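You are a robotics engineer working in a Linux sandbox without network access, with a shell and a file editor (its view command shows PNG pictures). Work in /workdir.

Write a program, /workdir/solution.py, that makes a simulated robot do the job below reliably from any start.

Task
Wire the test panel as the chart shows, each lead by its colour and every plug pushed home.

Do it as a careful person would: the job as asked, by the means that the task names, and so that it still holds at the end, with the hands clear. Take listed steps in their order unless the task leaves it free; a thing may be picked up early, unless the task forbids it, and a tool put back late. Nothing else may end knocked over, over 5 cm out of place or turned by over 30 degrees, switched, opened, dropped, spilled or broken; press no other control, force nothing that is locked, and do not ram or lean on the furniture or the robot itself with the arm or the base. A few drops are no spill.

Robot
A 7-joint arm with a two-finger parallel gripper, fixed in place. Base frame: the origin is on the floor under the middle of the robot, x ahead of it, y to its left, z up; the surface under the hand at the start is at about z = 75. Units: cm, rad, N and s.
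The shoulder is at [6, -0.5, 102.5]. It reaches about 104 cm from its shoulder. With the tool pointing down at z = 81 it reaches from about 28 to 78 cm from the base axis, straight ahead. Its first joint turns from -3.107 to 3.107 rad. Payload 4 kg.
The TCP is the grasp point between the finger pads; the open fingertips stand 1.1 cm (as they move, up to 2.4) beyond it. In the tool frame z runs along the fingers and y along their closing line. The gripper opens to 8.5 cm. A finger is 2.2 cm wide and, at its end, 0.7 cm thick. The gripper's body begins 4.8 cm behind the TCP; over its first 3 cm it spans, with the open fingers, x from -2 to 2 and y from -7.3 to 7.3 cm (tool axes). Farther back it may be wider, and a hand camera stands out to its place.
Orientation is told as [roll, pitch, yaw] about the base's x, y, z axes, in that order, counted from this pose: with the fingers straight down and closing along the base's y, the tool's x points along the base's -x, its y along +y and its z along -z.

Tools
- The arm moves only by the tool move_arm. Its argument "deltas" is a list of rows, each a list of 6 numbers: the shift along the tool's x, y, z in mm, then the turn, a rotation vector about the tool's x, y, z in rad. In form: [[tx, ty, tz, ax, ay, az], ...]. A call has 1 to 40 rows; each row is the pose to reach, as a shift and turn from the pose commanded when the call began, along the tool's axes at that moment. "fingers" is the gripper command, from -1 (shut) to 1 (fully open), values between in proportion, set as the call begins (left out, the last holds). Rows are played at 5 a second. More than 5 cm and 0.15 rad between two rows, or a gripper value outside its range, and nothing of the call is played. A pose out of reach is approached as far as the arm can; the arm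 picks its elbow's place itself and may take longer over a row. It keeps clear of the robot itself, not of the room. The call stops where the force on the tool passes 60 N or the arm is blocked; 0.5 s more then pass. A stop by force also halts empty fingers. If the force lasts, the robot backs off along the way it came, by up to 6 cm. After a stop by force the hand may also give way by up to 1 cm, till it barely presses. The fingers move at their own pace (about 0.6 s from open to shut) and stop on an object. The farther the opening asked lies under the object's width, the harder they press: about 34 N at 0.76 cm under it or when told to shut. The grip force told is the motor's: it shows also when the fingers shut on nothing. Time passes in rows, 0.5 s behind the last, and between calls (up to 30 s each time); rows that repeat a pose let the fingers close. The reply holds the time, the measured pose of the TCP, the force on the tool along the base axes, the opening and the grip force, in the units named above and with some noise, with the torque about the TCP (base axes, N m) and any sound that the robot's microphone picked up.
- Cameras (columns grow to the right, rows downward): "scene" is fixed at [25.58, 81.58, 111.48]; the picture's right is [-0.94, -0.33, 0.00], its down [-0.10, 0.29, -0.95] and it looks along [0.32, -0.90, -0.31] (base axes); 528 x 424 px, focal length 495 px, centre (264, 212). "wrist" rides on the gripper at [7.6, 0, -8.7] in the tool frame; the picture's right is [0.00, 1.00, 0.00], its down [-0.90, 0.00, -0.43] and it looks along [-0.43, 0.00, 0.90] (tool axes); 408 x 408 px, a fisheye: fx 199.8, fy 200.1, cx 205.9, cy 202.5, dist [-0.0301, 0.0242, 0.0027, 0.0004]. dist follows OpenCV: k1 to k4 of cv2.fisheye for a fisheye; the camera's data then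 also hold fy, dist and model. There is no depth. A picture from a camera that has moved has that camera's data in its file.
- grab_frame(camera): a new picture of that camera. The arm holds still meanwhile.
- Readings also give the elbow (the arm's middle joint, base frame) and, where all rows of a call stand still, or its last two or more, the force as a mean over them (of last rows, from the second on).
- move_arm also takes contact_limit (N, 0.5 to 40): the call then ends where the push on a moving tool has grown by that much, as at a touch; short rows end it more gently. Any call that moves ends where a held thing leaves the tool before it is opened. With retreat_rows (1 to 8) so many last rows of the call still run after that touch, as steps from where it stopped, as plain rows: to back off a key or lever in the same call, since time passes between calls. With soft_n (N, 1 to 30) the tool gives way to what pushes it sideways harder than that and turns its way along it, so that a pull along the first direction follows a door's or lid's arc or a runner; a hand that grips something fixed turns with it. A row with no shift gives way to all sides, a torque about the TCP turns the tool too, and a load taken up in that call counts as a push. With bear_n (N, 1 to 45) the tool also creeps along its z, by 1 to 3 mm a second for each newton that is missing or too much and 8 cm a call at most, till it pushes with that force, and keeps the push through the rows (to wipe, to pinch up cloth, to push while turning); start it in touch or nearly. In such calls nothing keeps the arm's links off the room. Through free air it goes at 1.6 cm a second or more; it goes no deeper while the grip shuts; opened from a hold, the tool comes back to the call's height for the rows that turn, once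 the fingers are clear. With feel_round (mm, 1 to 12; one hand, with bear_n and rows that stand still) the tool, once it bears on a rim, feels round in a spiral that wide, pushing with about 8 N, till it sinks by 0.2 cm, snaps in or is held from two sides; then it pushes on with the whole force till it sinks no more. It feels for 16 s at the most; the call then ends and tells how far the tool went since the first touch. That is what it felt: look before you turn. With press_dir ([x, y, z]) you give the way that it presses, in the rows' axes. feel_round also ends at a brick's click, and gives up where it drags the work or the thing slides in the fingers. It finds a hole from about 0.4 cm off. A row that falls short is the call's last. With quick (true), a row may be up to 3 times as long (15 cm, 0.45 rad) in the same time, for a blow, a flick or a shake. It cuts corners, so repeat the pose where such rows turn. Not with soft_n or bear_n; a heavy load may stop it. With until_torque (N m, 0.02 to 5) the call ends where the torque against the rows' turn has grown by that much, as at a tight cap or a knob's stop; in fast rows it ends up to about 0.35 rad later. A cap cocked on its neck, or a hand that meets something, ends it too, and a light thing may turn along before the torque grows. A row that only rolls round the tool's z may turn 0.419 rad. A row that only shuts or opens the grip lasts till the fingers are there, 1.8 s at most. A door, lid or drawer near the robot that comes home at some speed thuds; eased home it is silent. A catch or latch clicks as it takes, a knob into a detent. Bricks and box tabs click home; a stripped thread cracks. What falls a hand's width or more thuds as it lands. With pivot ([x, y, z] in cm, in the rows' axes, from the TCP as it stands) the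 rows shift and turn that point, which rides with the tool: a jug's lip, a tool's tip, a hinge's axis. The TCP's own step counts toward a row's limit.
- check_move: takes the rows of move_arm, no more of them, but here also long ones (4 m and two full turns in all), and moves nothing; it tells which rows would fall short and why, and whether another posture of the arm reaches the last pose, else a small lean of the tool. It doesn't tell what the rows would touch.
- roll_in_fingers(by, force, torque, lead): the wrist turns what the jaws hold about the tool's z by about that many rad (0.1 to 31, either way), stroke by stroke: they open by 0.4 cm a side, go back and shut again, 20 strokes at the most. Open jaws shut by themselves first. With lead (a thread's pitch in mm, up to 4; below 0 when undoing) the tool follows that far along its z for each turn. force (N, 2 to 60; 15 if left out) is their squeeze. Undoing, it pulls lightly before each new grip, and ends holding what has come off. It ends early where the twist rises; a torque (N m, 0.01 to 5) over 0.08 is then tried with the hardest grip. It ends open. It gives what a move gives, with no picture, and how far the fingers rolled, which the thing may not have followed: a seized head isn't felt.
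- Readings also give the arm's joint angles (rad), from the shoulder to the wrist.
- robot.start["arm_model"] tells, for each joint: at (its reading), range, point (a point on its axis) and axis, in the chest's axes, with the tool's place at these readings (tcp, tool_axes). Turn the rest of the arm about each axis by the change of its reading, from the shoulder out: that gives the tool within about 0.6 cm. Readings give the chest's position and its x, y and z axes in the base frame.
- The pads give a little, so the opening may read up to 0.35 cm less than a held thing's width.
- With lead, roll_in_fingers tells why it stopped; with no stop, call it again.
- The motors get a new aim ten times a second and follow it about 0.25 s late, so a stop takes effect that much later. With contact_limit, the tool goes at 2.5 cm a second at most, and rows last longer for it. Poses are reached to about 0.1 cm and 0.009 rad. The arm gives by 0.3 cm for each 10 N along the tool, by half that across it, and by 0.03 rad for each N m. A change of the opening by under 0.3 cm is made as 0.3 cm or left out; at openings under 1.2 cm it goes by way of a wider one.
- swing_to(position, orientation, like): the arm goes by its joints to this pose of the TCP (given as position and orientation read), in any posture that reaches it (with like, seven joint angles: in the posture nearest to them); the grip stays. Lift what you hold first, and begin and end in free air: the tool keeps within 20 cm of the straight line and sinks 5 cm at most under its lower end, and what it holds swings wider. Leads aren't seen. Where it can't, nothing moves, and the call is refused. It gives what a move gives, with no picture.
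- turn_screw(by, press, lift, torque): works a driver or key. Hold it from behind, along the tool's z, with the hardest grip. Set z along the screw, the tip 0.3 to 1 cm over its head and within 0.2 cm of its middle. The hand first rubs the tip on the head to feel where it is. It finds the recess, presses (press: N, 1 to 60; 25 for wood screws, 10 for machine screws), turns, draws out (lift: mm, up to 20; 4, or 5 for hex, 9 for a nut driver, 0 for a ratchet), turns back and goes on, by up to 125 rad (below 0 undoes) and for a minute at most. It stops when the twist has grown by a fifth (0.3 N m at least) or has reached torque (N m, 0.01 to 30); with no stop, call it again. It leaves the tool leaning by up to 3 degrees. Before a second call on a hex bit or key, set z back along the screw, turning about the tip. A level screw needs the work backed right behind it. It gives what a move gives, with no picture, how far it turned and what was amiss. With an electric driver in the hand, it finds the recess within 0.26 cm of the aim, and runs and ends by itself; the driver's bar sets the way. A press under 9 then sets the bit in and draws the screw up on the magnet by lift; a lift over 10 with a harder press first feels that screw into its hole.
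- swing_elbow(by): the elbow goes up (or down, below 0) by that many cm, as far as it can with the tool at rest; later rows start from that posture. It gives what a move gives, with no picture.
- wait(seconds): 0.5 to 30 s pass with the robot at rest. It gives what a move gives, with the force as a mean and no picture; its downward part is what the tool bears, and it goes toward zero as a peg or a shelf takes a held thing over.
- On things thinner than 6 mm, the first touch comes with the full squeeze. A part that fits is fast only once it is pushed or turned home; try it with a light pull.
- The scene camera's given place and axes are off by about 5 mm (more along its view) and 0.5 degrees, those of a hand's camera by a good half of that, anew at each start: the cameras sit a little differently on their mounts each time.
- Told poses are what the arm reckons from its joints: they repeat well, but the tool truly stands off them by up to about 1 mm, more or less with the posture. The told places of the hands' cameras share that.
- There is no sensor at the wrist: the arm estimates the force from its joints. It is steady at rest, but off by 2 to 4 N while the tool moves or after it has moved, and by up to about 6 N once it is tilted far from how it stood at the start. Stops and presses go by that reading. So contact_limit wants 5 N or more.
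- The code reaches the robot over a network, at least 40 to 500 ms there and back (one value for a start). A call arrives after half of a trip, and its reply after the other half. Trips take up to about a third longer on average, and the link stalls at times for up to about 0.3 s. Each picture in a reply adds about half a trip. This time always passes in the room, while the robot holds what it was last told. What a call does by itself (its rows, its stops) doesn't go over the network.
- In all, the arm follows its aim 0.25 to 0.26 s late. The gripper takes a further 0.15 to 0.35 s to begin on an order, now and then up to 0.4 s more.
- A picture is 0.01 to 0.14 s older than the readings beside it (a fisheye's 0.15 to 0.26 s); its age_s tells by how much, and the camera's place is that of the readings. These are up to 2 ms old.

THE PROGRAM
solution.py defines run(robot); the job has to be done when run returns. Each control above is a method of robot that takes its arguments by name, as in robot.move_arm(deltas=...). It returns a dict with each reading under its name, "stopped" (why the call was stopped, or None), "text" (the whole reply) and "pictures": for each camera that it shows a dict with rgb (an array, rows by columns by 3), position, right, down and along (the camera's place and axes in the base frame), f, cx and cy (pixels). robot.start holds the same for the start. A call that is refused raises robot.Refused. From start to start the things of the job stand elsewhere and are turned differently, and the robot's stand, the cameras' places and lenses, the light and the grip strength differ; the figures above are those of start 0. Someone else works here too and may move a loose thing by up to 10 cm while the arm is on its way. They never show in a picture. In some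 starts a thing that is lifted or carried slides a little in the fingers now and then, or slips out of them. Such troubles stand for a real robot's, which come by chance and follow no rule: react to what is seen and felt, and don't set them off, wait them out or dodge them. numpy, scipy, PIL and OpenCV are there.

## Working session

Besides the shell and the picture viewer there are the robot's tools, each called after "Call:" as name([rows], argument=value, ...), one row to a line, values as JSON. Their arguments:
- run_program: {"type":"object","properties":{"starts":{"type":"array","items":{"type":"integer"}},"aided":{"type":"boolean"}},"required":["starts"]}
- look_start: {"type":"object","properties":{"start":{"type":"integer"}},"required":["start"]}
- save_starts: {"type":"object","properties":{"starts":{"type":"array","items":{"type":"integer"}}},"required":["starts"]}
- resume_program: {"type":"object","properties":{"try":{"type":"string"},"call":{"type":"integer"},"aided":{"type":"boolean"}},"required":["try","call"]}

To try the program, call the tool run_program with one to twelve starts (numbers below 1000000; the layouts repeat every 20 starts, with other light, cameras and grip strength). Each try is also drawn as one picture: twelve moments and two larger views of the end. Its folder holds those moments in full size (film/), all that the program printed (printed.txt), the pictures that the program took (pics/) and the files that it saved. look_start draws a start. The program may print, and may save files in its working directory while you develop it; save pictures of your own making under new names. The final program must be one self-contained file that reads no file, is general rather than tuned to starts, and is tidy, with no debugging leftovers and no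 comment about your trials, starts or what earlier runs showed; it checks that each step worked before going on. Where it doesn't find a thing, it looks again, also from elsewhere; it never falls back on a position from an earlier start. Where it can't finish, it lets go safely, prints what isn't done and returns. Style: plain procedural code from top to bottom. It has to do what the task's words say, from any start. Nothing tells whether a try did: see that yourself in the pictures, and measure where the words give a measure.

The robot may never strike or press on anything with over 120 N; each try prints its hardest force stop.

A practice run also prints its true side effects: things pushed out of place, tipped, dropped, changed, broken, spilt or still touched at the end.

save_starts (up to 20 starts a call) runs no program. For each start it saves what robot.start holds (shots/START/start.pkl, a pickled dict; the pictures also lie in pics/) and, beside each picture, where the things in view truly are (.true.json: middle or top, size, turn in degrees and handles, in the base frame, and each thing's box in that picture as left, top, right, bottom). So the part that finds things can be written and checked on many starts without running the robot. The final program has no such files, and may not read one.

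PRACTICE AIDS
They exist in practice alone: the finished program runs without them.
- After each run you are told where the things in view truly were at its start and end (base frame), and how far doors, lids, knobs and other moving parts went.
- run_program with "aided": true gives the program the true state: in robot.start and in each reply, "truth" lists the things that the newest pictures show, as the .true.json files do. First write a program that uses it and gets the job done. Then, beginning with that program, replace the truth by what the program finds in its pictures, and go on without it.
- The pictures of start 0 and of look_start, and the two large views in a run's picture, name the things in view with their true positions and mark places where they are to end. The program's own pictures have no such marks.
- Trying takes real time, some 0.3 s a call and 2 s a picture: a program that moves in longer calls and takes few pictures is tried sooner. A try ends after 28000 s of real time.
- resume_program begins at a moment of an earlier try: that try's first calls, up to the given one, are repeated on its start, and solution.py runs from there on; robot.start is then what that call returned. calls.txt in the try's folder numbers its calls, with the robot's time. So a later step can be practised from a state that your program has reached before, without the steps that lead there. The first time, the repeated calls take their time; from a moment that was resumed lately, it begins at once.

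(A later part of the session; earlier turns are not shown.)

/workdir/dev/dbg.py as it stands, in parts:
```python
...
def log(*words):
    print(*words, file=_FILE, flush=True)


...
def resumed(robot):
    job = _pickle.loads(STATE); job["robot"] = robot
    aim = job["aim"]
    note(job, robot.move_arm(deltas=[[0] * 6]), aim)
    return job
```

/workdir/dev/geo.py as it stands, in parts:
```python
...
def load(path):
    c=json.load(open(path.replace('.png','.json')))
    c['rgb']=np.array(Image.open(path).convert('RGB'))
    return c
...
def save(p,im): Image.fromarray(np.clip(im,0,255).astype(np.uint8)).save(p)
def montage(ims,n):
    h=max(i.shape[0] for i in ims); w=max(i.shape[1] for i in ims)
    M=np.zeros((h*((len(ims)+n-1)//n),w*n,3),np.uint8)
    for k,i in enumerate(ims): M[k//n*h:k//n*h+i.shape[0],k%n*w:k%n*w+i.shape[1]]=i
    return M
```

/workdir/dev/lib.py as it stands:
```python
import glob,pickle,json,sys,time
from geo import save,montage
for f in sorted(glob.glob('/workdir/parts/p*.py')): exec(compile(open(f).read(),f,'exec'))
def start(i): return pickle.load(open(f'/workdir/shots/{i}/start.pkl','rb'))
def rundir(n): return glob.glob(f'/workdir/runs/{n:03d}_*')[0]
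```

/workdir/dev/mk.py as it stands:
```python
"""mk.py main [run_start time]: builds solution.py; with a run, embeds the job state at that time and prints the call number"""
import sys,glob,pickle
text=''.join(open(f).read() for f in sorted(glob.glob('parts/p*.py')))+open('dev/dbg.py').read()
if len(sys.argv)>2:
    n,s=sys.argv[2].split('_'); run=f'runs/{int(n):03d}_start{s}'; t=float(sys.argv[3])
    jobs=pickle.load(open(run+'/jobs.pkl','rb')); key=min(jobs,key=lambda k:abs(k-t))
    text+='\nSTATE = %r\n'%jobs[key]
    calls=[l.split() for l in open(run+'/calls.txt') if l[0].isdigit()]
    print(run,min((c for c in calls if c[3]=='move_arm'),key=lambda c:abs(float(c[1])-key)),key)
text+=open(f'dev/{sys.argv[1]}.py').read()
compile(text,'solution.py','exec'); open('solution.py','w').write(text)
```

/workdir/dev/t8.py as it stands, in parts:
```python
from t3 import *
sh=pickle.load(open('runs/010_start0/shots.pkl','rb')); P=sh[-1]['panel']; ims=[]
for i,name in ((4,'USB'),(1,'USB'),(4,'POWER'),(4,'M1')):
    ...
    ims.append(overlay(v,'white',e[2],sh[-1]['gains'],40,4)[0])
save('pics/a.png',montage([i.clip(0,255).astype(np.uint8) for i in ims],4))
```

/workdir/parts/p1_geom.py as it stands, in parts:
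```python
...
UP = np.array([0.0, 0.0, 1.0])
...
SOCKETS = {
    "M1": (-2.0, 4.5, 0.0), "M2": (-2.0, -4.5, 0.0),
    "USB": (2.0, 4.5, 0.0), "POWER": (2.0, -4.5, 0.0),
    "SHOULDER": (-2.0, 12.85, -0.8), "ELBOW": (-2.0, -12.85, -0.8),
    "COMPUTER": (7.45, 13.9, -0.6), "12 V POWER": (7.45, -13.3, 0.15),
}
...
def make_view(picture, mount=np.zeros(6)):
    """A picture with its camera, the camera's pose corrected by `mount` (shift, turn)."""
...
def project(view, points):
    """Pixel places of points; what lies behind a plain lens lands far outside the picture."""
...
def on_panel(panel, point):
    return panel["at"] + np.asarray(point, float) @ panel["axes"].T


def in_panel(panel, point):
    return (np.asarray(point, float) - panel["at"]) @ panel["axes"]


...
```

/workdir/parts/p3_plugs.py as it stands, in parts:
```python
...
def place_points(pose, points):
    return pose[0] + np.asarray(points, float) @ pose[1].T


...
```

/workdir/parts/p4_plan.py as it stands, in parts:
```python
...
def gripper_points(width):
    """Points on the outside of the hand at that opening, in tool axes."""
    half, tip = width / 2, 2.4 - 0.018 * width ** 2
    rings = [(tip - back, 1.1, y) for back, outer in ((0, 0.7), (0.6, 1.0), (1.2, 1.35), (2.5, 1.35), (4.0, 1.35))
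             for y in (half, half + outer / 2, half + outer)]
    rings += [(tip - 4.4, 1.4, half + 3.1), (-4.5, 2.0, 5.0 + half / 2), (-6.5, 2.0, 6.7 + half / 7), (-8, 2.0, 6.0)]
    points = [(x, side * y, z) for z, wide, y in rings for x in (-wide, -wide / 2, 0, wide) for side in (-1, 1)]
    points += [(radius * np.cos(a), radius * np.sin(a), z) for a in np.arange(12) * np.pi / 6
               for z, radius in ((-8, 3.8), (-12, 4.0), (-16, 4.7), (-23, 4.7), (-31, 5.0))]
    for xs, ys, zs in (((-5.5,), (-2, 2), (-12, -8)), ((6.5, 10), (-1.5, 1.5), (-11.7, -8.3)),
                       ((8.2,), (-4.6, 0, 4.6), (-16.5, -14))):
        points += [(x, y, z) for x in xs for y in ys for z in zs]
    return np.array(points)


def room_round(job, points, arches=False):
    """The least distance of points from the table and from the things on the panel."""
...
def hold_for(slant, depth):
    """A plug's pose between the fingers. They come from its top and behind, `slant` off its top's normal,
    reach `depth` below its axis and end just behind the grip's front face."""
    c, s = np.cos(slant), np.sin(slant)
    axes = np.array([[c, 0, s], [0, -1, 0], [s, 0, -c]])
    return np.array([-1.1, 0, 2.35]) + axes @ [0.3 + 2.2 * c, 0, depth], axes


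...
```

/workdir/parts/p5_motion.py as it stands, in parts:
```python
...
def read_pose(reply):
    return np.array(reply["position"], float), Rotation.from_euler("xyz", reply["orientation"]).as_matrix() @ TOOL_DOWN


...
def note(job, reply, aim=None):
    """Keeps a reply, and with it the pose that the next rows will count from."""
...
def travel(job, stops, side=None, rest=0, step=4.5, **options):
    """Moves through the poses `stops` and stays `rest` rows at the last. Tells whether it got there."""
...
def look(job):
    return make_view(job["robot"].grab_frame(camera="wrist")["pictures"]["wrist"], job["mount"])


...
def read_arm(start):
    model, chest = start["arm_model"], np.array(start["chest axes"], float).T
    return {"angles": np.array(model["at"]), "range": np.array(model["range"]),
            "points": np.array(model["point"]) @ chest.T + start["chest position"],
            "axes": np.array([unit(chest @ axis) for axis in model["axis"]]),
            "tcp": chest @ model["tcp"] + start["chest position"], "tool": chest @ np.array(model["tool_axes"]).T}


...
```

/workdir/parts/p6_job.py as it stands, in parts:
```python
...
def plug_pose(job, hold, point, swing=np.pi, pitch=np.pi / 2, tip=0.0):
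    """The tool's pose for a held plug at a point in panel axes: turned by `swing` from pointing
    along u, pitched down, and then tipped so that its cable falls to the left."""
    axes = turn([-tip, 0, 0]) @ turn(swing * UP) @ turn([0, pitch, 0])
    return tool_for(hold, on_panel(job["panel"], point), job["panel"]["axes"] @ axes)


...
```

Call:
run_program(starts=[0,10,13,3,6,12], aided=true)

```text
start 0: the program ran to its end; ended at 279 s after 141 calls; force stops 0; side effects: blue drive lead b is still touched; picture: runs/017_start0/film.png
truly, at the start (base frame, cm): blue lead middle [50.6, -17.6, 75.4]; blue plug middle [51.8, -2.8, 75.6], turned -4.0 degrees; blue plug middle [49.6, -32.4, 75.6], turned -4.0 degrees; yellow lead middle [45.6, 18.5, 75.5]; yellow plug middle [48.7, 32.9, 75.6], turned -8.0 degrees; yellow plug middle [40.8, 4.4, 75.6], turned -21.0 degrees; white lead middle [49.9, -3.6, 75.3]; white plug middle [53.3, 10.7, 75.4], turned -13.0 degrees; white plug middle [46.8, -17.9, 75.4], turned -13.0 degrees; red lead middle [43.5, 20.3, 75.3]; red plug middle [41.7, 34.9, 75.5], turned 6.0 degrees; red plug middle [46.0, 5.9, 75.5], turned 13.0 degrees
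truly, at the end (base frame, cm): blue lead middle [50.7, 19.7, 95.4]; blue plug middle [49.6, 20.5, 80.8], turned -96.0 degrees; blue plug middle [47.4, 19.3, 102.5], turned -90.0 degrees; yellow lead middle [45.5, 18.6, 75.5]; yellow plug middle [48.7, 32.8, 75.6], turned -7.0 degrees; yellow plug middle [38.7, 5.5, 75.6], turned -37.0 degrees; white lead middle [49.7, -3.5, 75.3]; white plug middle [53.3, 10.7, 75.4], turned -14.0 degrees; white plug middle [46.8, -17.9, 75.4], turned -12.0 degrees; red lead middle [43.5, 20.3, 75.3]; red plug middle [41.7, 34.8, 75.5], turned 6.0 degrees; red plug middle [46.0, 5.9, 75.5], turned 13.0 degrees
blue
A [-13.3   9.8  -3.3] tilt 75 [-31.  16. 154.]
B [-10.6   9.8  -3.7] tilt 84 [ -9.   5. 164.]
F [-12.2   9.5  -3.8] tilt 86 [  0.   0. 171.]
G [-12.6  10.6  -3.8] tilt 88 [  0.   0. 167.]

start 10: the program ran to its end; ended at 272 s after 140 calls; force stops 0; side effects: blue drive lead a is still touched; picture: runs/017_start10/film.png
truly, at the start (base frame, cm): blue lead middle [46.4, -3.5, 75.4]; blue plug middle [48.6, 11.2, 75.6], turned -8.0 degrees; blue plug middle [44.4, -18.2, 75.6], turned -8.0 degrees; yellow lead middle [47.7, 33.0, 75.4]; yellow plug middle [48.1, 47.8, 75.6], turned -2.0 degrees; yellow plug middle [47.3, 18.1, 75.6], turned -2.0 degrees; white lead middle [54.6, -4.3, 75.3]; white plug middle [56.2, 10.3, 75.4], turned -6.0 degrees; white plug middle [53.1, -18.8, 75.4], turned -6.0 degrees; red lead middle [43.4, 30.1, 75.3]; red plug middle [42.7, 44.7, 75.5], turned 3.0 degrees; red plug middle [44.0, 15.4, 75.5], turned 3.0 degrees
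truly, at the end (base frame, cm): blue lead middle [50.3, 29.8, 95.7]; blue plug middle [47.3, 29.2, 102.6], turned 90.0 degrees; blue plug middle [48.7, 30.9, 81.2], turned 90.0 degrees; yellow lead middle [48.1, 33.1, 75.4]; yellow plug middle [48.1, 48.0, 75.6], turned -1.0 degrees; yellow plug middle [47.4, 18.3, 75.6], turned -5.0 degrees; white lead middle [54.6, -4.3, 75.3]; white plug middle [56.2, 10.3, 75.4], turned -6.0 degrees; white plug middle [53.1, -18.8, 75.4], turned -6.0 degrees; red lead middle [43.4, 30.1, 75.3]; red plug middle [42.7, 44.7, 75.5], turned 3.0 degrees; red plug middle [44.0, 15.4, 75.5], turned 3.0 degrees
blue
A [-13.   10.3  -3.1] tilt 75 [-46.  15. 153.]
B [-11.   10.   -3.5] tilt 87 [-27.   3. 169.]
F [-12.1   9.3  -3.6] tilt 88 [  0.   0. 176.]
G [-12.5  10.4  -3.6] tilt 90 [-17.   0. 172.]

start 13: the program ran to its end; ended at 320 s after 141 calls; force stops 0; side effects: blue drive lead a is still touched; picture: runs/017_start13/film.png
truly, at the start (base frame, cm): blue lead middle [45.3, -4.1, 75.4]; blue plug middle [44.9, 10.7, 75.6], turned 2.0 degrees; blue plug middle [45.8, -18.9, 75.6], turned 2.0 degrees; yellow lead middle [37.3, 24.9, 75.4]; yellow plug middle [40.3, 39.4, 75.6], turned -12.0 degrees; yellow plug middle [34.1, 10.4, 75.6], turned -12.0 degrees; white lead middle [56.1, -2.9, 75.3]; white plug middle [57.2, 11.7, 75.4], turned -4.0 degrees; white plug middle [55.2, -17.6, 75.4], turned -4.0 degrees; red lead middle [56.8, 36.0, 75.3]; red plug middle [59.0, 50.5, 75.5], turned -9.0 degrees; red plug middle [54.4, 21.5, 75.5], turned -9.0 degrees
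truly, at the end (base frame, cm): blue lead middle [51.6, 29.7, 95.6]; blue plug middle [47.6, 29.2, 102.6], turned 90.0 degrees; blue plug middle [50.3, 30.8, 81.2], turned 87.0 degrees; yellow lead middle [37.3, 24.9, 75.4]; yellow plug middle [40.3, 39.4, 75.6], turned -12.0 degrees; yellow plug middle [34.1, 10.4, 75.6], turned -12.0 degrees; white lead middle [56.1, -2.9, 75.3]; white plug middle [57.2, 11.7, 75.4], turned -4.0 degrees; white plug middle [55.2, -17.6, 75.4], turned -4.0 degrees; red lead middle [56.9, 36.0, 75.3]; red plug middle [59.0, 50.5, 75.5], turned -9.0 degrees; red plug middle [54.4, 21.5, 75.5], turned -12.0 degrees
blue
A [-9.4  3.8 -2.8] tilt 59 [ 39. -30.  29.]
B [-10.2  12.4  -3. ] tilt 62 [-16.  28. 154.]
F [-13.    9.7  -3.7] tilt 80 [ -1.  11. 166.]
G [-12.9  10.5  -3.7] tilt 80 [ -1.  11. 160.]

start 3: the program ran to its end; ended at 334 s after 141 calls; force stops 0; side effects: white drive lead a is still touched; picture: runs/017_start3/film.png
truly, at the start (base frame, cm): blue lead middle [5.8, -37.8, 75.4]; blue plug middle [19.6, -32.4, 75.6], turned -68.0 degrees; blue plug middle [-8.0, -43.4, 75.6], turned -68.0 degrees; yellow lead middle [42.7, -39.3, 75.4]; yellow plug middle [56.9, -34.8, 75.6], turned -73.0 degrees; yellow plug middle [28.5, -43.6, 75.6], turned -73.0 degrees; white lead middle [-1.5, -47.3, 75.3]; white plug middle [13.2, -47.4, 75.4], turned -90.0 degrees; white plug middle [-16.1, -47.4, 75.4], turned -90.0 degrees; red lead middle [42.2, -51.3, 75.3]; red plug middle [56.7, -53.7, 75.5], turned -100.0 degrees; red plug middle [27.7, -48.6, 75.5], turned -100.0 degrees
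truly, at the end (base frame, cm): blue lead middle [5.8, -37.8, 75.4]; blue plug middle [19.6, -32.4, 75.6], turned -68.0 degrees; blue plug middle [-8.0, -43.4, 75.6], turned -68.0 degrees; yellow lead middle [42.9, -39.5, 75.4]; yellow plug middle [57.0, -34.8, 75.6], turned -73.0 degrees; yellow plug middle [28.5, -43.5, 75.6], turned -79.0 degrees; white lead middle [34.6, -45.4, 95.4]; white plug middle [34.3, -42.6, 102.7], turned 0.0 degrees; white plug middle [35.5, -44.0, 81.1], turned -10.0 degrees; red lead middle [42.1, -51.7, 75.3]; red plug middle [56.7, -53.7, 75.5], turned -100.0 degrees; red plug middle [27.7, -48.7, 75.5], turned -109.0 degrees
white
A [-11.9  10.9  -3.3] tilt 81 [  4.  12. 164.]
B [-11.6  10.4  -3.3] tilt 76 [  3.  17. 161.]
F [-12.3  10.   -3.4] tilt 69 [  2.  24. 169.]
G [-11.7  10.7  -3.4] tilt 68 [  0.  26. 156.]

start 6: the program ran to its end; ended at 336 s after 140 calls; force stops 0; side effects: white drive lead b is still touched; picture: runs/017_start6/film.png
truly, at the start (base frame, cm): blue lead middle [15.7, -37.0, 75.4]; blue plug middle [29.3, -31.1, 75.6], turned -66.0 degrees; blue plug middle [2.2, -43.2, 75.6], turned -66.0 degrees; yellow lead middle [40.7, -45.9, 75.4]; yellow plug middle [55.5, -45.6, 75.6], turned -89.0 degrees; yellow plug middle [25.9, -46.1, 75.6], turned -89.0 degrees; white lead middle [2.7, -50.8, 75.3]; white plug middle [17.3, -52.4, 75.4], turned -96.0 degrees; white plug middle [-11.9, -49.4, 75.4], turned -96.0 degrees; red lead middle [37.4, -40.7, 75.3]; red plug middle [52.1, -41.0, 75.5], turned -91.0 degrees; red plug middle [22.8, -40.3, 75.5], turned -91.0 degrees
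truly, at the end (base frame, cm): blue lead middle [15.7, -37.0, 75.4]; blue plug middle [29.3, -31.1, 75.6], turned -66.0 degrees; blue plug middle [2.2, -43.2, 75.6], turned -66.0 degrees; yellow lead middle [40.7, -46.3, 75.4]; yellow plug middle [55.5, -45.6, 75.6], turned -88.0 degrees; yellow plug middle [25.8, -46.1, 75.6], turned -92.0 degrees; white lead middle [39.6, -45.2, 95.3]; white plug middle [40.4, -43.6, 80.9], turned 168.0 degrees; white plug middle [39.3, -42.6, 102.6], turned -180.0 degrees; red lead middle [37.5, -40.7, 75.3]; red plug middle [52.1, -41.0, 75.5], turned -91.0 degrees; red plug middle [22.8, -40.2, 75.5], turned -90.0 degrees
white
A [-9.4  8.9 -3.6] tilt 83 [-16.  10. 177.]
B [-9.6  9.1 -3.6] tilt 83 [-53.  -1. 176.]
F [-11.2   9.   -3.7] tilt 84 [ -9.   9. 171.]
G [-10.6   9.4  -3.6] tilt 84 [-49.   0. 172.]

start 12: the program ran to its end; ended at 309 s after 136 calls; force stops 0; side effects: white drive lead b is still touched; picture: runs/017_start12/film.png
truly, at the start (base frame, cm): blue lead middle [46.5, -6.2, 75.4]; blue plug middle [49.2, 8.4, 75.6], turned -10.0 degrees; blue plug middle [44.0, -20.8, 75.6], turned -10.0 degrees; yellow lead middle [45.3, 33.0, 75.4]; yellow plug middle [42.0, 47.5, 75.6], turned 13.0 degrees; yellow plug middle [48.6, 18.6, 75.6], turned 13.0 degrees; white lead middle [52.6, -5.3, 75.3]; white plug middle [52.7, 9.3, 75.4], turned 0.0 degrees; white plug middle [52.6, -20.0, 75.4], turned 0.0 degrees; red lead middle [53.2, 33.1, 75.3]; red plug middle [53.4, 47.8, 75.5], turned -1.0 degrees; red plug middle [52.8, 18.4, 75.5], turned -1.0 degrees; output flange middle [52.3, 64.3, 77.6], turned -80.0 degrees
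truly, at the end (base frame, cm): blue lead middle [46.5, -6.2, 75.4]; blue plug middle [49.2, 8.5, 75.6], turned -9.0 degrees; blue plug middle [44.0, -20.8, 75.6], turned -10.0 degrees; yellow lead middle [45.6, 33.1, 75.4]; yellow plug middle [42.0, 47.5, 75.6], turned 13.0 degrees; yellow plug middle [48.8, 18.5, 75.6], turned 11.0 degrees; white lead middle [68.0, 24.3, 79.7]; white plug middle [56.0, 27.3, 75.6], turned -94.0 degrees; white plug middle [68.9, 21.2, 81.3], turned -91.0 degrees; red lead middle [53.7, 33.1, 75.3]; red plug middle [53.4, 47.8, 75.5], turned -1.0 degrees; red plug middle [52.8, 18.4, 75.5], turned -8.0 degrees; wiring chart middle [89.9, 14.8, 88.3], turned -92.0 degrees
white
A [-9.5  9.8 -3.5] tilt 83 [32. -6. -7.]
B [-12.2  11.   -3.7] tilt 89 [  0.   0. 158.]
F [-13.1   9.7  -3.5] tilt 80 [ -4.  13. 165.]
no snap
```

```bash
cd /workdir; grep '>>' runs/017_start12/log.txt | grep -v '\[shot' | cut -c4-170 | tail -32; grep -h 'held \[' runs/017_start{6,3}/log.txt | cut -c4-100 | awk 'NR%2==0'
```

```text
  outline 0.77
  faces [-9.7  9.9 -3.6] rpy [32. -6. -7.] err(d,w,n) [-0.19 -0.03 -0.08] yaw 1.2 tilt 1.4 [(5.44, 31), (5.27, 32), (5.39, 82), (9.03, -35)]
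[scene 20] B hang t115 [-14.9  11.6  -0. ] y83 t3; [-19.9  11.5  22.8] y-89 t54;
[scene 21] B laid t119 [-12.8  11.1  -3.2] y69 t72; [-3.6  5.4 10.4] y-89 t14;
  held [2.1 4.5 4.8] rpy  err(d,w,n) [-0.    0.06 -0.03] yaw -0.2 tilt 1.3 1.6
  push USB 0.0 [ 0.06 -0.    0.06] [-2.4, -0.5, 1.9] ['snap'] 4.1 it sank and bears again, or is h
  held [2.1 4.5 1.4] rpy  err(d,w,n) [ 0.05  0.04 -0.04] yaw -0.2 tilt -3.3 1.6
[scene 24] B in t134 [-12.2  11.   -3.7] y69 t89; [2.  4.5 1.5] y-89 t3;
  spotted white 0.68 [-13.33  11.62  -3.97]
  outline 0.92
  faces [-12.2  11.   -3.9] rpy [ -2.   4. 158.] err(d,w,n) [ 0.   -0.01 -0.15] yaw -0.7 tilt -3.2 [(3.41, -1), (5.87, 44), (5.98, -77), (5.56, -38)]
[scene 28] F hang t169 [-22.5  12.9  -1.5] y69 t3; [-26.6  13.2  22.6] y81 t72;
[scene 29] F laid t174 [-15.7  10.5  -3.9] y75 t88; [-3.7  5.4  6.4] y85 t17;
  held [2.  4.5 4.7] rpy  err(d,w,n) [ 0.08 -0.04 -0.1 ] yaw -0.1 tilt -2.6 1.6
  push USB 0.0 [ 0.07  0.04 -0.03] [-1.7, 1.9, 2.7] ['snap'] 6.1 it sank and bears again, or is h
  held [2.1 4.5 1.3] rpy  err(d,w,n) [ 0.14 -0.   -0.06] yaw -0.0 tilt -2.2 1.6
[scene 32] F in t191 [-13.1   9.7  -3.5] y76 t80; [2.  4.5 1.5] y-89 t3;
  spotted white 0.67 [-14.46  10.07  -3.97]
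  outline 0.92
  faces [-13.1   9.7  -3.7] rpy [ -4.  13. 165.] err(d,w,n) [ 0.08  0.04 -0.15] yaw -0.3 tilt -3.3 [(2.45, -3), (4.24, 37), (6.29, 88), (4.93, -38)]
[scene 36] G hang t227 [-23.2  16.3  -1.3] y48 t4; [-26.7  17.8  22.6] y60 t72;
[scene 37] G laid t232 [-15.3  12.7  -3.9] y65 t86; [-3.7  6.3  6.5] y60 t17;
  held [2.1 4.5 4.7] rpy  err(d,w,n) [ 0.15  0.02 -0.11] yaw -0.2 tilt -1.6 1.6
  push USB 0.0 [0.   0.04 0.32] [-11.3, 0.2, 10.3] [] 17.5 
  again [0.57 0.02 0.08] [-15.1, -3.4, 34.9] []
  held [2.6 4.5 1.4] rpy  err(d,w,n) [ 0.33  0.02 -0.16] yaw -0.2 tilt -14.1 1.6
  push USB 0.25 [ 0.65 -0.01  0.33] [0.3, 6.9, 8.5] [] 17.4 
  again [0.97 0.05 0.13] [-6.1, 3.2, 35.0] []
  held [3.  4.5 1.5] rpy  err(d,w,n) [ 0.48  0.02 -0.14] yaw 0.8 tilt -22.9 1.6
  push USB -0.25 [-0.28 -0.11  0.21] [-2.2, 2.4, 8.8] [] 17.4 
  again [ 0.29 -0.11 -0.18] [-3.1, -1.3, 32.0] []
  held [2.3 4.4 1.2] rpy  err(d,w,n) [ 0.69  0.03 -0.1 ] yaw 0.3 tilt -37.8 1.6
  held [2.1 4.5 4.7] rpy  err(d,w,n) [-0.08 -0.05  0.09] yaw 0.3 tilt -8.6 1.6
  held [2.1 4.5 4.7] rpy  err(d,w,n) [ 0.05 -0.07  0.15] yaw 0.2 tilt -4.3 1.6
  held [2.1 4.4 4.7] rpy  err(d,w,n) [ 0.09 -0.06  0.02] yaw 0.1 tilt -2.4 1.6
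  held [2.1 4.5 4.6] rpy  err(d,w,n) [ 0.33 -0.08  0.15] yaw 0.1 tilt 2.3 1.6
  held [-14.3  -8.6   1. ] rpy [ 0.  0. 90.] err(d,w,n) [-0.03  0.    0.01] yaw -0.2 tilt -0.1 1.
  held [1.9 4.5 1.4] rpy  err(d,w,n) [0.09 0.02 0.03] yaw -0.2 tilt -1.2 1.6
  held [2.  4.5 1.3] rpy  err(d,w,n) [ 0.12 -0.05  0.03] yaw -0.1 tilt -0.4 1.6
  held [2.1 4.5 1.2] rpy  err(d,w,n) [ 0.29 -0.09 -0.01] yaw -0.1 tilt -3.1 1.6
  held [2.1 4.5 1.2] rpy  err(d,w,n) [ 0.27 -0.05 -0.01] yaw 0.2 tilt -2.3 1.6
```

```bash
cd /workdir; cat > dev/tags.py <<'E'
"""tags.py RUN regex starts... : montage of the scene peeks whose log line matches, plus the next wrist shot if the tag ends with 'in'"""
import sys,re,pickle; sys.path.insert(0,'dev')
from lib import *
ims=[]; n=0
for s in sys.argv[3:]:
    run=f'runs/{int(sys.argv[1]):03d}_start{s}'; sh=pickle.load(open(run+'/shots.pkl','rb')); row=[]
    for l in open(run+'/log.txt'):
        m=re.match(r'>> \[scene (\d+)\] (.*)',l)
        if m and re.match(sys.argv[2],m[2]):
            i=int(m[1]); c=sh[i]; p=project(make_view(c),on_panel(c['panel'],[-8,2,5])).astype(int)
            x0,y0=np.clip(p-120,0,[528-240,424-240]); im=c['rgb'][y0:y0+240,x0:x0+240]
            row.append(cv2.resize((255*(im/255)**0.7).astype(np.uint8),(300,300),interpolation=cv2.INTER_CUBIC))
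            cv2.putText(row[-1],f'{s}:{i} {m[2][:12]}',(2,14),0,.5,(255,255,0))
            if ' in ' in m[2] and i+1<len(sh): row.append(sh[i+1]['rgb'][0:300,54:354])
    n=max(n,len(row)); ims.append(row)
save('pics/a.png',montage([r[k] if k<len(r) else np.zeros((300,300,3),np.uint8) for r in ims for k in range(n)],n))
E
python3 dev/tags.py 17 'F ' 0 13 6
```

```text
(no output)
```

View /workdir/pics/a.png

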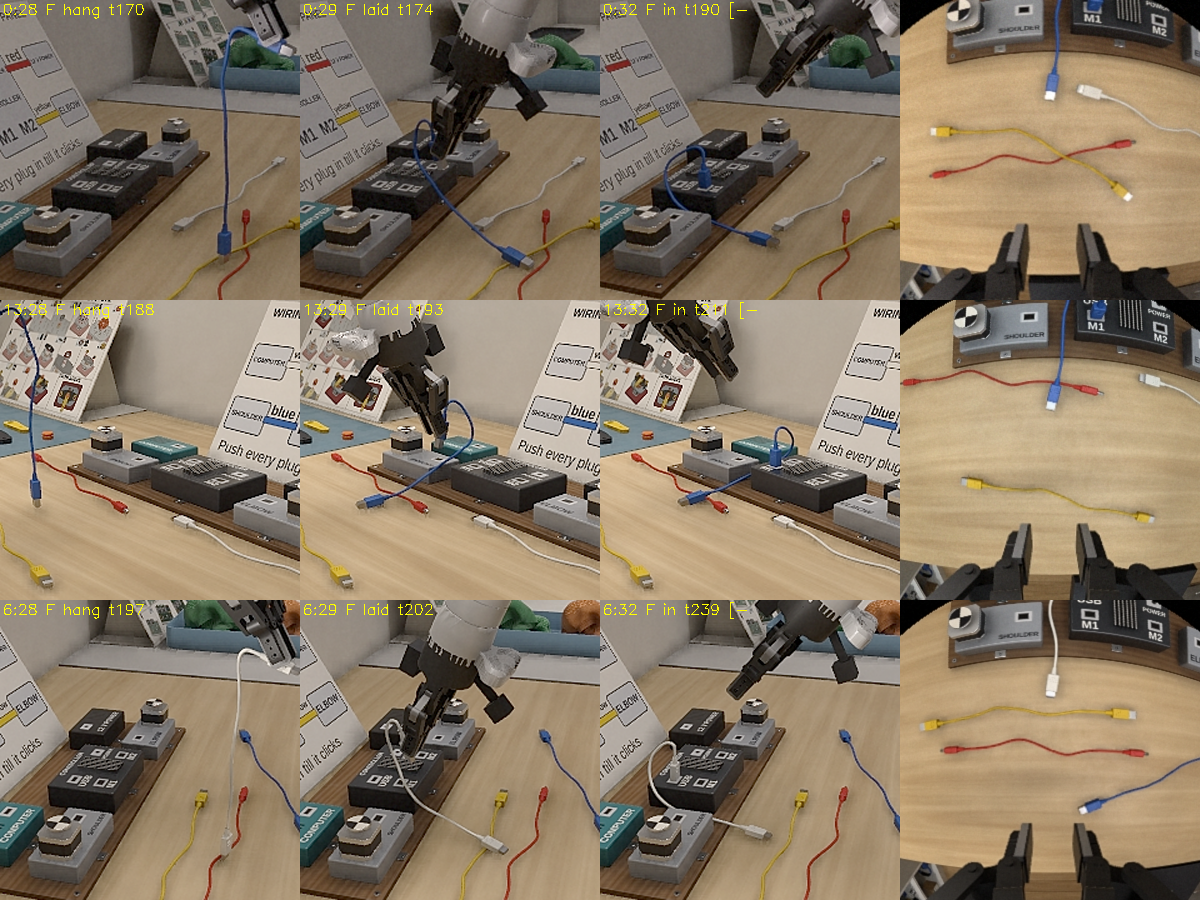

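```bash
cd /workdir; python3 - <<'E'
import pickle,numpy as np
s=pickle.load(open('shots/0/start.pkl','rb')); print(np.round(s['arm_model']['range'],2).tolist())
E
for s in 0 13; do grep -B3 '>>   push\|>>   gripped' runs/016_start$s/log.txt | grep -v '^--' | grep ' q \|push\|gripped' | awk '/ q /{l=$0} />>/{sub(/.*t[0-9.]+ /,"",l); sub(/\] \[.* q /,"] q ",l); print $2,$3,substr(l,1,90)}'; done; grep -n -A2 'G laid' runs/017_start12/log.txt | head -3 | cut -c1-150; grep -n 'feel_round\|bear' runs/017_start12/calls.txt | tail -4 | cut -c1-200; grep -B1 'push USB 0.0 \[0.   0.04' runs/017_start12/log.txt | cut -c1-250
```

```text
[[-3.05, 3.05], [-2.2, 2.2], [-3.05, 3.05], [0.03, 2.53], [-3.05, 3.05], [-2.04, 2.04], [-3.05, 3.05]]
gripped 1.6 [-19.6  -23.14  -1.99] q [ 0.59  1.09  0.71  1.81  0.3   0.72 -2.15] el 121.72  
push USB [0.13 4.5  2.86] q [-0.13  0.83 -0.6   1.92  2.03  0.59  1.1 ] el 131.18 snap stopped in r
gripped 1.6 [-9.96 11.51 -1.63] q [-0.23  1.41 -1.17  0.95  0.64  1.56  2.2 ] el 109.88  
push COMPUTER [ 5.7  13.88  2.08] q [ 0.07  0.98 -0.6   1.73  2.12  0.74  1.  ] el 126.3 snap stopped in
gripped 1.08 [-20.94   0.62  -1.93] q [ 1.1   1.03  0.58  1.84  0.39  0.82 -2.33] el 123.69  
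push POWER [ 0.17 -4.44  2.95] q [-0.32  0.8  -0.56  1.96  2.19  0.46  1.09] el 132.09 snap stopped i
gripped 1.12 [-12.63   3.05  -1.55] q [-0.42  1.34 -1.06  1.12  0.54  1.49  2.12] el 112.81  
push 12 [  5.85 -13.41   2.8 ] q [-0.61  0.96 -0.77  1.75  1.92  0.42  1.68] el 127.11 snap stoppe
gripped 1.48 [-15.   -11.13  -1.99] q [-1.03  1.23 -0.83  1.57 -0.01  0.93  1.99] el 116.89  
push M1 [-3.77  4.53  2.82] q [-0.18  0.83 -0.69  2.05  2.13  0.69  0.99] el 131.29 snap stopped i
gripped 1.6 [-11.35 -32.77  -2.03] q [ 0.84  1.64  1.54  1.64 -0.92  1.   -1.05] el 98.8  
push USB [0.15 4.46 2.96] q [ 0.77  0.8   0.47  1.82  0.31 -0.06  2.3 ] el 131.5 snap stopped in ro
gripped 1.6 [-11.16  13.21  -1.58] q [ 0.39  1.14  0.29  1.02 -0.77  1.45  2.65] el 120.0  
push COMPUTER [ 5.66 13.96  2.68] q [0.91 0.98 0.56 1.48 0.05 0.17 2.36] el 125.6  
gripped 1.12 [-8.24 32.44 -2.07] q [ 0.46  1.06 -0.06  1.48 -1.59  0.61  2.31] el 123.0  
push POWER [ 0.12 -4.48  2.79] q [ 0.52  0.75  0.34  1.94  0.11 -0.18  2.69] el 133.21 snap stopped i
gripped 1.12 [-11.69   5.05  -1.44] q [ 0.37  1.07  0.45  1.21 -0.83  1.44  2.66] el 122.32  
push 12 [  5.84 -13.41   2.96] q [ 0.15  0.78  0.13  1.78  0.35 -0.1   2.69] el 132.43 snap stoppe
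gripped 1.51 [-21.64  -7.6   -1.88] q [-0.55  0.96 -0.28  1.93 -0.81  0.84  2.68] el 126.71  
push M1 [-4.04  4.49  2.74] q [ 1.12  0.93  0.94  1.98  1.03 -0.34  1.36] el 127.11 snap stopped i
145:>> [scene 37] G laid t232 [-15.3  12.7  -3.9] y65 t86; [-3.7  6.3  6.5] y60 t17;
146-   t233.8 [0.31 4.85 7.88] [ 0.   -0.61 -0.18] F [-0.7, 2.8, 0.3] w 1.6 q [0.77 0.73 0.42 1.64 0.3  0.35 2.18] el 133.6  
147-   t235.4 [0.15 4.52 6.22] [-0.   -0.66 -0.  ] F [0.2, -0.8, 1.3] w 1.6 q [0.73 0.73 0.4  1.77 0.39 0.11 2.26] el 133.81  
   t256.1 [0.09 4.54 3.19] [ 0.   -0.65 -0.  ] F [-11.3, 0.2, 10.3] w 1.6 q [0.73 0.79 0.41 1.78 0.43 0.04 2.19] el 131.91  
>>   push USB 0.0 [0.   0.04 0.32] [-11.3, 0.2, 10.3] [] 17.5 
```

```bash
cd /workdir; cat > dev/t11.py <<'E'
from lib import *
np.set_printoptions(precision=1,suppress=True,linewidth=200)
job={'panel':{'at':np.zeros(3),'axes':np.eye(3)},'seated':[]}
for s,seated in (('USB',[]),('COMPUTER',['USB']),('12 V POWER',['POWER']),('M1',['USB']),('SHOULDER',['M1']),('M2',['ELBOW']),('USB',['M1']),('COMPUTER',['SHOULDER'])):
    job['seated']=seated; row=[]
    for sl in (54,50,46,42,38,34,30):
        hold=hold_for(np.radians(sl),0.5); t=plug_pose(job,hold,SOCKETS[s],pitch=1.53)
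        r=[]
        for w in (1.5,2.2,2.9):
            P=place_points(t,gripper_points(w)); P=P[np.linalg.norm(P-SOCKETS[s],axis=1)>3.5]
            f,room=room_round(job,P); r.append(min(f,room))
        row.append(np.array(r))
    print(s,*row)
E
cd dev; python3 t11.py; cd ..; python3 - <<'E'
import sys,pickle; sys.path.insert(0,'dev')
from geo import *
sh=pickle.load(open('runs/016_start0/shots.pkl','rb'))
a=sh[24]['rgb'][200:360,30:230]; b=sh[5]['rgb'][180:340,100:300]; c=sh[18]['rgb'][0:160,100:300]
save('pics/a.png',montage([cv2.resize((255*(x/255)**0.7).astype(np.uint8),None,fx=2.2,fy=2.2,interpolation=cv2.INTER_CUBIC) for x in (a,b,c)],3))
E
```

```text
USB [1.7 1.8 0.7] [1.6 1.7 0.7] [1.5 1.5 0.6] [1.4 1.4 0.5] [1.2 1.3 0.5] [1.1 1.1 1.2] [1. 1. 1.]
COMPUTER [2.1 2.1 1.4] [1.7 1.7 1.4] [1.7 1.6 1.3] [1.5 1.5 1.2] [1.3 1.3 1.2] [0.9 0.9 0.9] [0.4 0.4 0.4]
12 V POWER [2.4 2.4 1.4] [2.1 2.1 1.4] [1.7 1.7 1.3] [1.5 1.5 1.2] [1.3 1.3 1.2] [1.2 1.2 1.2] [0.9 0.9 0.9]
M1 [1.7 1.8 0.7] [1.6 1.7 0.7] [1.5 1.5 0.6] [1.4 1.5 0.6] [1.4 1.5 0.5] [1.4 1.5 1.3] [1.4 1.4 1.2]
SHOULDER [0.5 0.6 0.6] [0.5 0.4 0.5] [0.5 0.3 0.3] [0.5 0.5 0.5] [0.5 0.5 0.5] [0.5 0.3 0.4] [0.5 0.5 0.5]
M2 [1.7 1.8 0.7] [1.6 1.7 0.7] [1.5 1.5 0.6] [1.4 1.5 0.6] [1.4 1.5 0.5] [1.4 1.5 1.3] [1.4 1.4 1.2]
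USB [-0.2  0.2  0.5] [-0.2  0.2  0.5] [-0.2  0.2  0.5] [-0.2  0.2  0.5] [-0.2  0.2  0.5] [-0.2  0.2  0.5] [-0.2  0.2  0.5]
COMPUTER [1.9 1.9 1.4] [1.8 1.8 1.4] [1.7 1.7 1.3] [1.3 1.3 1.2] [0.7 0.7 0.7] [0.4 0.4 0.4] [0.4 0.4 0.4]
```

View /workdir/pics/a.png

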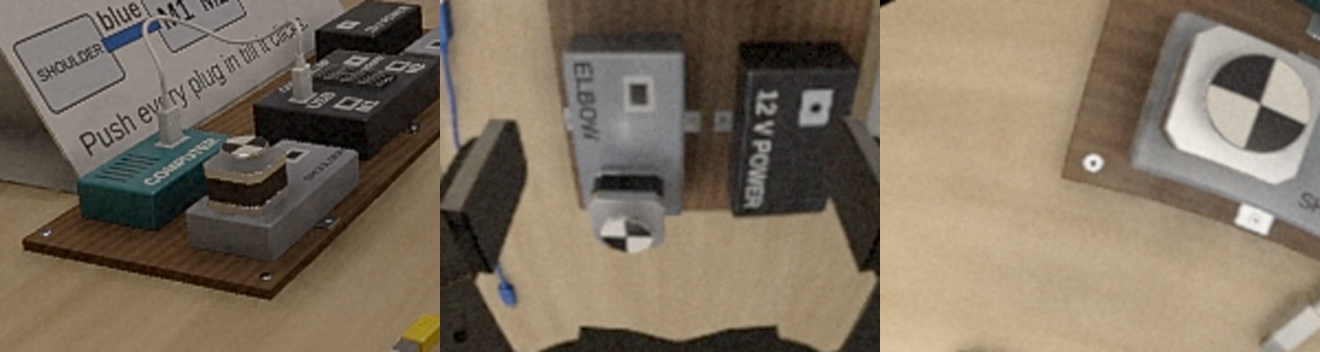

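```bash
cd /workdir; python3 - <<'E'
s=open('parts/p4_plan.py').read()
a=s.index('    rings += [(tip - 4.4'); b=s.index('    points += [(radius')
s=s[:a]+'''    links = np.array([(tip - 4.4, 1.4, half + 3.1), (-4.5, 2.0, 5.0 + half / 2), (-6.5, 2.0, 6.7 + half / 7), (-8, 2.0, 6.0)])
    rings += [*links, *(links[1:] + links[:-1]) / 2, *(links * [1, 1, 0.6])]
    points = [(x, side * y, z) for z, wide, y in rings for x in (-wide, -wide / 2, 0, wide) for side in (-1, 1)]
'''+s[b:]
open('parts/p4_plan.py','w').write(s)
E
cd dev; python3 t11.py | head -6
```

```text
USB [1.7 1.8 0.7] [1.6 1.7 0.7] [1.5 1.5 0.6] [1.4 1.4 0.5] [1.2 1.3 0.5] [1.1 1.1 1.2] [1. 1. 1.]
COMPUTER [2.1 2.1 1.4] [1.7 1.7 1.4] [1.7 1.6 1.3] [1.3 1.3 1.2] [0.8 0.8 0.8] [0.4 0.4 0.4] [0.2 0.2 0.2]
12 V POWER [2.  2.  1.4] [1.8 1.7 1.4] [1.7 1.7 1.3] [1.5 1.5 1.2] [1.3 1.3 1.2] [1.1 1.1 1.1] [0.6 0.6 0.6]
M1 [1.7 1.8 0.7] [1.6 1.7 0.7] [1.5 1.5 0.6] [1.4 1.5 0.6] [1.4 1.5 0.5] [1.4 1.5 1.3] [1.4 1.4 1.2]
SHOULDER [0.5 0.6 0.6] [0.5 0.4 0.5] [0.5 0.3 0.3] [0.5 0.5 0.5] [0.5 0.5 0.5] [0.5 0.3 0.4] [0.5 0.5 0.5]
M2 [1.7 1.8 0.7] [1.6 1.7 0.7] [1.5 1.5 0.6] [1.4 1.5 0.6] [1.4 1.5 0.5] [1.4 1.5 1.3] [1.4 1.4 1.2]
```

```bash
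cd /workdir/dev; python3 - <<'E'
from lib import *
np.set_printoptions(precision=2,suppress=True,linewidth=200)
for i in (0,3):
    a=read_arm(start(i)); P=a['points']
    print(P[[0,1,3,5]], (P[5]-a['tcp'])@a['tool'], np.linalg.norm(P[3]-P[1]), np.linalg.norm(P[5]-P[3]), a['axes'][0])
E
python3 - <<'E'
import pickle
s=pickle.load(open('/workdir/shots/0/start.pkl','rb')); print(list(s))
E
grep -h -o 'stopped.*\|the call.*' /workdir/runs/01[67]*/log.txt | cut -c1-60 | sed 's/[0-9.]\+/N/g' | sort | uniq -c | sort -rn | head
```

```text
[[  6.     0.    89.64]
 [  6.03  -0.54 102.48]
 [ 25.51   0.36 139.77]
 [ 49.99 -18.34 133.43]] [  0.01  -0.02 -30.95] 42.080953658894195 31.449018296525566 [0. 0. 1.]
[[  5.99  -0.03  89.64]
 [  5.48   0.13 102.48]
 [  3.24  -7.19 143.85]
 [ -6.02 -37.19 141.98]] [  0.02  -0.   -30.95] 42.07228184921753 31.452257470649062 [0. 0. 1.]
['stopped', 'text', 'time', 'position', 'orientation', 'contact_force', 'moment', 'width', 'grip_force', 'joint angles', 'elbow', 'chest position', 'chest axes', 'pictures', 'arm_model']
     38 stopped in row N: it sank and bears again, or is held from t
```

```bash
cd /workdir; cat > dev/main8.py <<'E'


def run(robot):
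    job = resumed(robot); colour, socket, hold = "white", "USB", job["hold"]
    place = np.array(SOCKETS[socket])
    def show(tag):
        ts = [t for t in job["reply"]["truth"] if t["name"] == colour + " plug"]
        t = min(ts, key=lambda t: np.linalg.norm(on_panel(job["panel"], place) - t["centre"]))
        print(tag, in_panel(job["panel"], place_points(read_pose(job["reply"]), hold[0])) - place, job["reply"]["contact_force"], job["reply"]["moment"], job["reply"]["orientation"], t["tilt"], in_panel(job["panel"], t["centre"]) - place, job["heard"], job["reply"]["time"])
    look(job); note(job, robot.move_arm(deltas=[[0] * 6] * 2)); show("start")
    note(job, robot.move_arm(deltas=[[0] * 6] * 5, soft_n=3)); show("soft")
    point, axes = read_pose(job["reply"])
    travel(job, [(point - 2.2 * UP, axes)], 1, rest=2, step=0.2, contact_limit=32); show("push")
E
python3 dev/mk.py main8 17_12 256.1
```

```text
runs/017_start12 ['124', '256.1', 's', 'move_arm'] 256.1
```

Call:
resume_program(try="runs/017_start12", call=124, aided=true)

```text
start 12: the program ran to its end; ended at 263 s after 5 calls; force stops 0; side effects: white drive lead b is still touched; picture: runs/018_start12/film.png
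truly, at the start (base frame, cm): blue lead middle [46.5, -6.2, 75.4]; blue plug middle [49.2, 8.4, 75.6], turned -10.0 degrees; blue plug middle [44.0, -20.8, 75.6], turned -10.0 degrees; yellow lead middle [45.3, 33.0, 75.4]; yellow plug middle [42.0, 47.5, 75.6], turned 13.0 degrees; yellow plug middle [48.6, 18.6, 75.6], turned 13.0 degrees; white lead middle [52.6, -5.3, 75.3]; white plug middle [52.7, 9.3, 75.4], turned 0.0 degrees; white plug middle [52.6, -20.0, 75.4], turned 0.0 degrees; red lead middle [53.2, 33.1, 75.3]; red plug middle [53.4, 47.8, 75.5], turned -1.0 degrees; red plug middle [52.8, 18.4, 75.5], turned -1.0 degrees; output flange middle [52.3, 64.3, 77.6], turned -80.0 degrees
truly, at the end (base frame, cm): blue lead middle [46.5, -6.2, 75.4]; blue plug middle [49.2, 8.5, 75.6], turned -9.0 degrees; blue plug middle [44.0, -20.8, 75.6], turned -10.0 degrees; yellow lead middle [45.6, 33.1, 75.4]; yellow plug middle [42.0, 47.5, 75.6], turned 13.0 degrees; yellow plug middle [48.8, 18.5, 75.6], turned 11.0 degrees; white lead middle [67.9, 24.3, 79.9]; white plug middle [56.1, 27.2, 75.7], turned -98.0 degrees; white plug middle [69.1, 21.3, 81.2], turned -90.0 degrees; red lead middle [53.7, 33.1, 75.3]; red plug middle [53.4, 47.8, 75.5], turned -1.0 degrees; red plug middle [52.8, 18.4, 75.5], turned -8.0 degrees; wiring chart middle [89.9, 14.8, 88.3], turned -92.0 degrees
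start [0.02 0.03 0.33] [-11.2, 0.3, 10.5] [0.19, 0.03, -0.25] [0.003, -0.653, -0.004] 2 [0.03 0.03 1.87] [] 257.9
soft [0.02 0.02 0.33] [-11.2, 0.2, 10.4] [0.23, 0.0, -0.26] [0.003, -0.653, -0.004] 2 [0.03 0.03 1.87] [] 259.5
push [0.56 0.03 0.06] [-15.0, -3.5, 34.6] [-0.02, -0.5, -0.22] [0.014, -0.686, -0.012] 15 [0.43 0.03 1.77] [] 262.8
```

```bash
cd /workdir; python3 - <<'E'
s=open('dev/main8.py').read()
a=s.index('    note(job, robot.move_arm(deltas=[[0] * 6] * 5, soft_n=3))')
s=s[:a]+'''    def shift(v, n=3, **kw):
        v = 10 * (job["panel"]["axes"] @ v) @ read_pose(job["reply"])[1]
        note(job, robot.move_arm(deltas=[[*map(float, v), 0, 0, 0]] * n, **kw))
    for k in range(3):
        shift(np.array([-0.15, 0, 0])); show("u")
    for k in range(7):
        shift(np.array([0, 0, -0.2])); show("w")
    for k in range(3):
        shift(np.array([-0.15, 0, 0])); show("u")
'''
s=s.replace(', job["reply"]["moment"], job["reply"]["orientation"]',', job["reply"]["orientation"][1]').replace(', job["reply"]["time"])',')')
open('dev/main8.py','w').write(s)
E
python3 dev/mk.py main8 17_12 256.1
```

```text
runs/017_start12 ['124', '256.1', 's', 'move_arm'] 256.1
```

Call:
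resume_program(try="runs/017_start12", call=124, aided=true)

```text
start 12: the program ran to its end; ended at 273 s after 16 calls; force stops 0; side effects: white drive lead b is still touched; picture: runs/019_start12/film.png
truly, at the start (base frame, cm): blue lead middle [46.5, -6.2, 75.4]; blue plug middle [49.2, 8.4, 75.6], turned -10.0 degrees; blue plug middle [44.0, -20.8, 75.6], turned -10.0 degrees; yellow lead middle [45.3, 33.0, 75.4]; yellow plug middle [42.0, 47.5, 75.6], turned 13.0 degrees; yellow plug middle [48.6, 18.6, 75.6], turned 13.0 degrees; white lead middle [52.6, -5.3, 75.3]; white plug middle [52.7, 9.3, 75.4], turned 0.0 degrees; white plug middle [52.6, -20.0, 75.4], turned 0.0 degrees; red lead middle [53.2, 33.1, 75.3]; red plug middle [53.4, 47.8, 75.5], turned -1.0 degrees; red plug middle [52.8, 18.4, 75.5], turned -1.0 degrees; output flange middle [52.3, 64.3, 77.6], turned -80.0 degrees
truly, at the end (base frame, cm): blue lead middle [46.5, -6.2, 75.4]; blue plug middle [49.2, 8.5, 75.6], turned -9.0 degrees; blue plug middle [44.0, -20.8, 75.6], turned -10.0 degrees; yellow lead middle [45.6, 33.1, 75.4]; yellow plug middle [42.0, 47.5, 75.6], turned 13.0 degrees; yellow plug middle [48.8, 18.5, 75.6], turned 11.0 degrees; white lead middle [67.6, 24.4, 79.8]; white plug middle [56.2, 27.1, 75.8], turned -98.0 degrees; white plug middle [68.6, 21.3, 80.8], turned -90.0 degrees; red lead middle [53.7, 33.1, 75.3]; red plug middle [53.4, 47.8, 75.5], turned -1.0 degrees; red plug middle [52.8, 18.4, 75.5], turned -8.0 degrees; wiring chart middle [89.9, 14.8, 88.3], turned -92.0 degrees
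start [0.02 0.03 0.33] [-11.3, 0.3, 10.5] -0.653 2 [0.03 0.03 1.87] []
u [0.01 0.02 0.32] [-8.7, 0.2, 9.6] -0.654 2 [0.03 0.03 1.87] []
u [0.01 0.03 0.33] [-7.2, 0.4, 8.9] -0.658 1 [0.03 0.03 1.87] []
u [0.   0.03 0.32] [-3.3, 1.1, 7.3] -0.661 1 [-0.07  0.03  1.87] []
w [-0.    0.03  0.33] [-4.4, 0.4, 10.2] -0.663 1 [-0.07  0.03  1.87] []
w [0.01 0.03 0.33] [-5.6, -0.3, 13.1] -0.667 1 [-0.07  0.03  1.87] []
w [-0.01  0.04  0.29] [-6.9, -0.2, 15.8] -0.668 1 [-0.07  0.03  1.87] []
w [-0.01  0.03 -0.18] [-5.8, -0.5, 12.4] -0.665 1 [-0.07  0.03  1.37] ['snap']
w [-0.01  0.02 -0.18] [-5.7, -0.3, 14.9] -0.668 1 [-0.07  0.03  1.37] ['snap']
w [-0.01  0.03 -0.18] [-8.8, -1.0, 18.6] -0.668 1 [-0.07  0.03  1.37] ['snap']
w [-0.    0.03 -0.18] [-10.1, -1.1, 21.5] -0.67 1 [-0.07  0.03  1.37] ['snap']
u [-0.01  0.03 -0.18] [-6.2, -0.2, 20.2] -0.676 1 [-0.07  0.03  1.37] ['snap']
u [-0.01  0.03 -0.18] [-4.1, -0.1, 19.7] -0.677 1 [-0.07  0.03  1.37] ['snap']
u [-0.01  0.02 -0.19] [-0.1, -0.9, 18.5] -0.681 1 [-0.07  0.03  1.37] ['snap']
```

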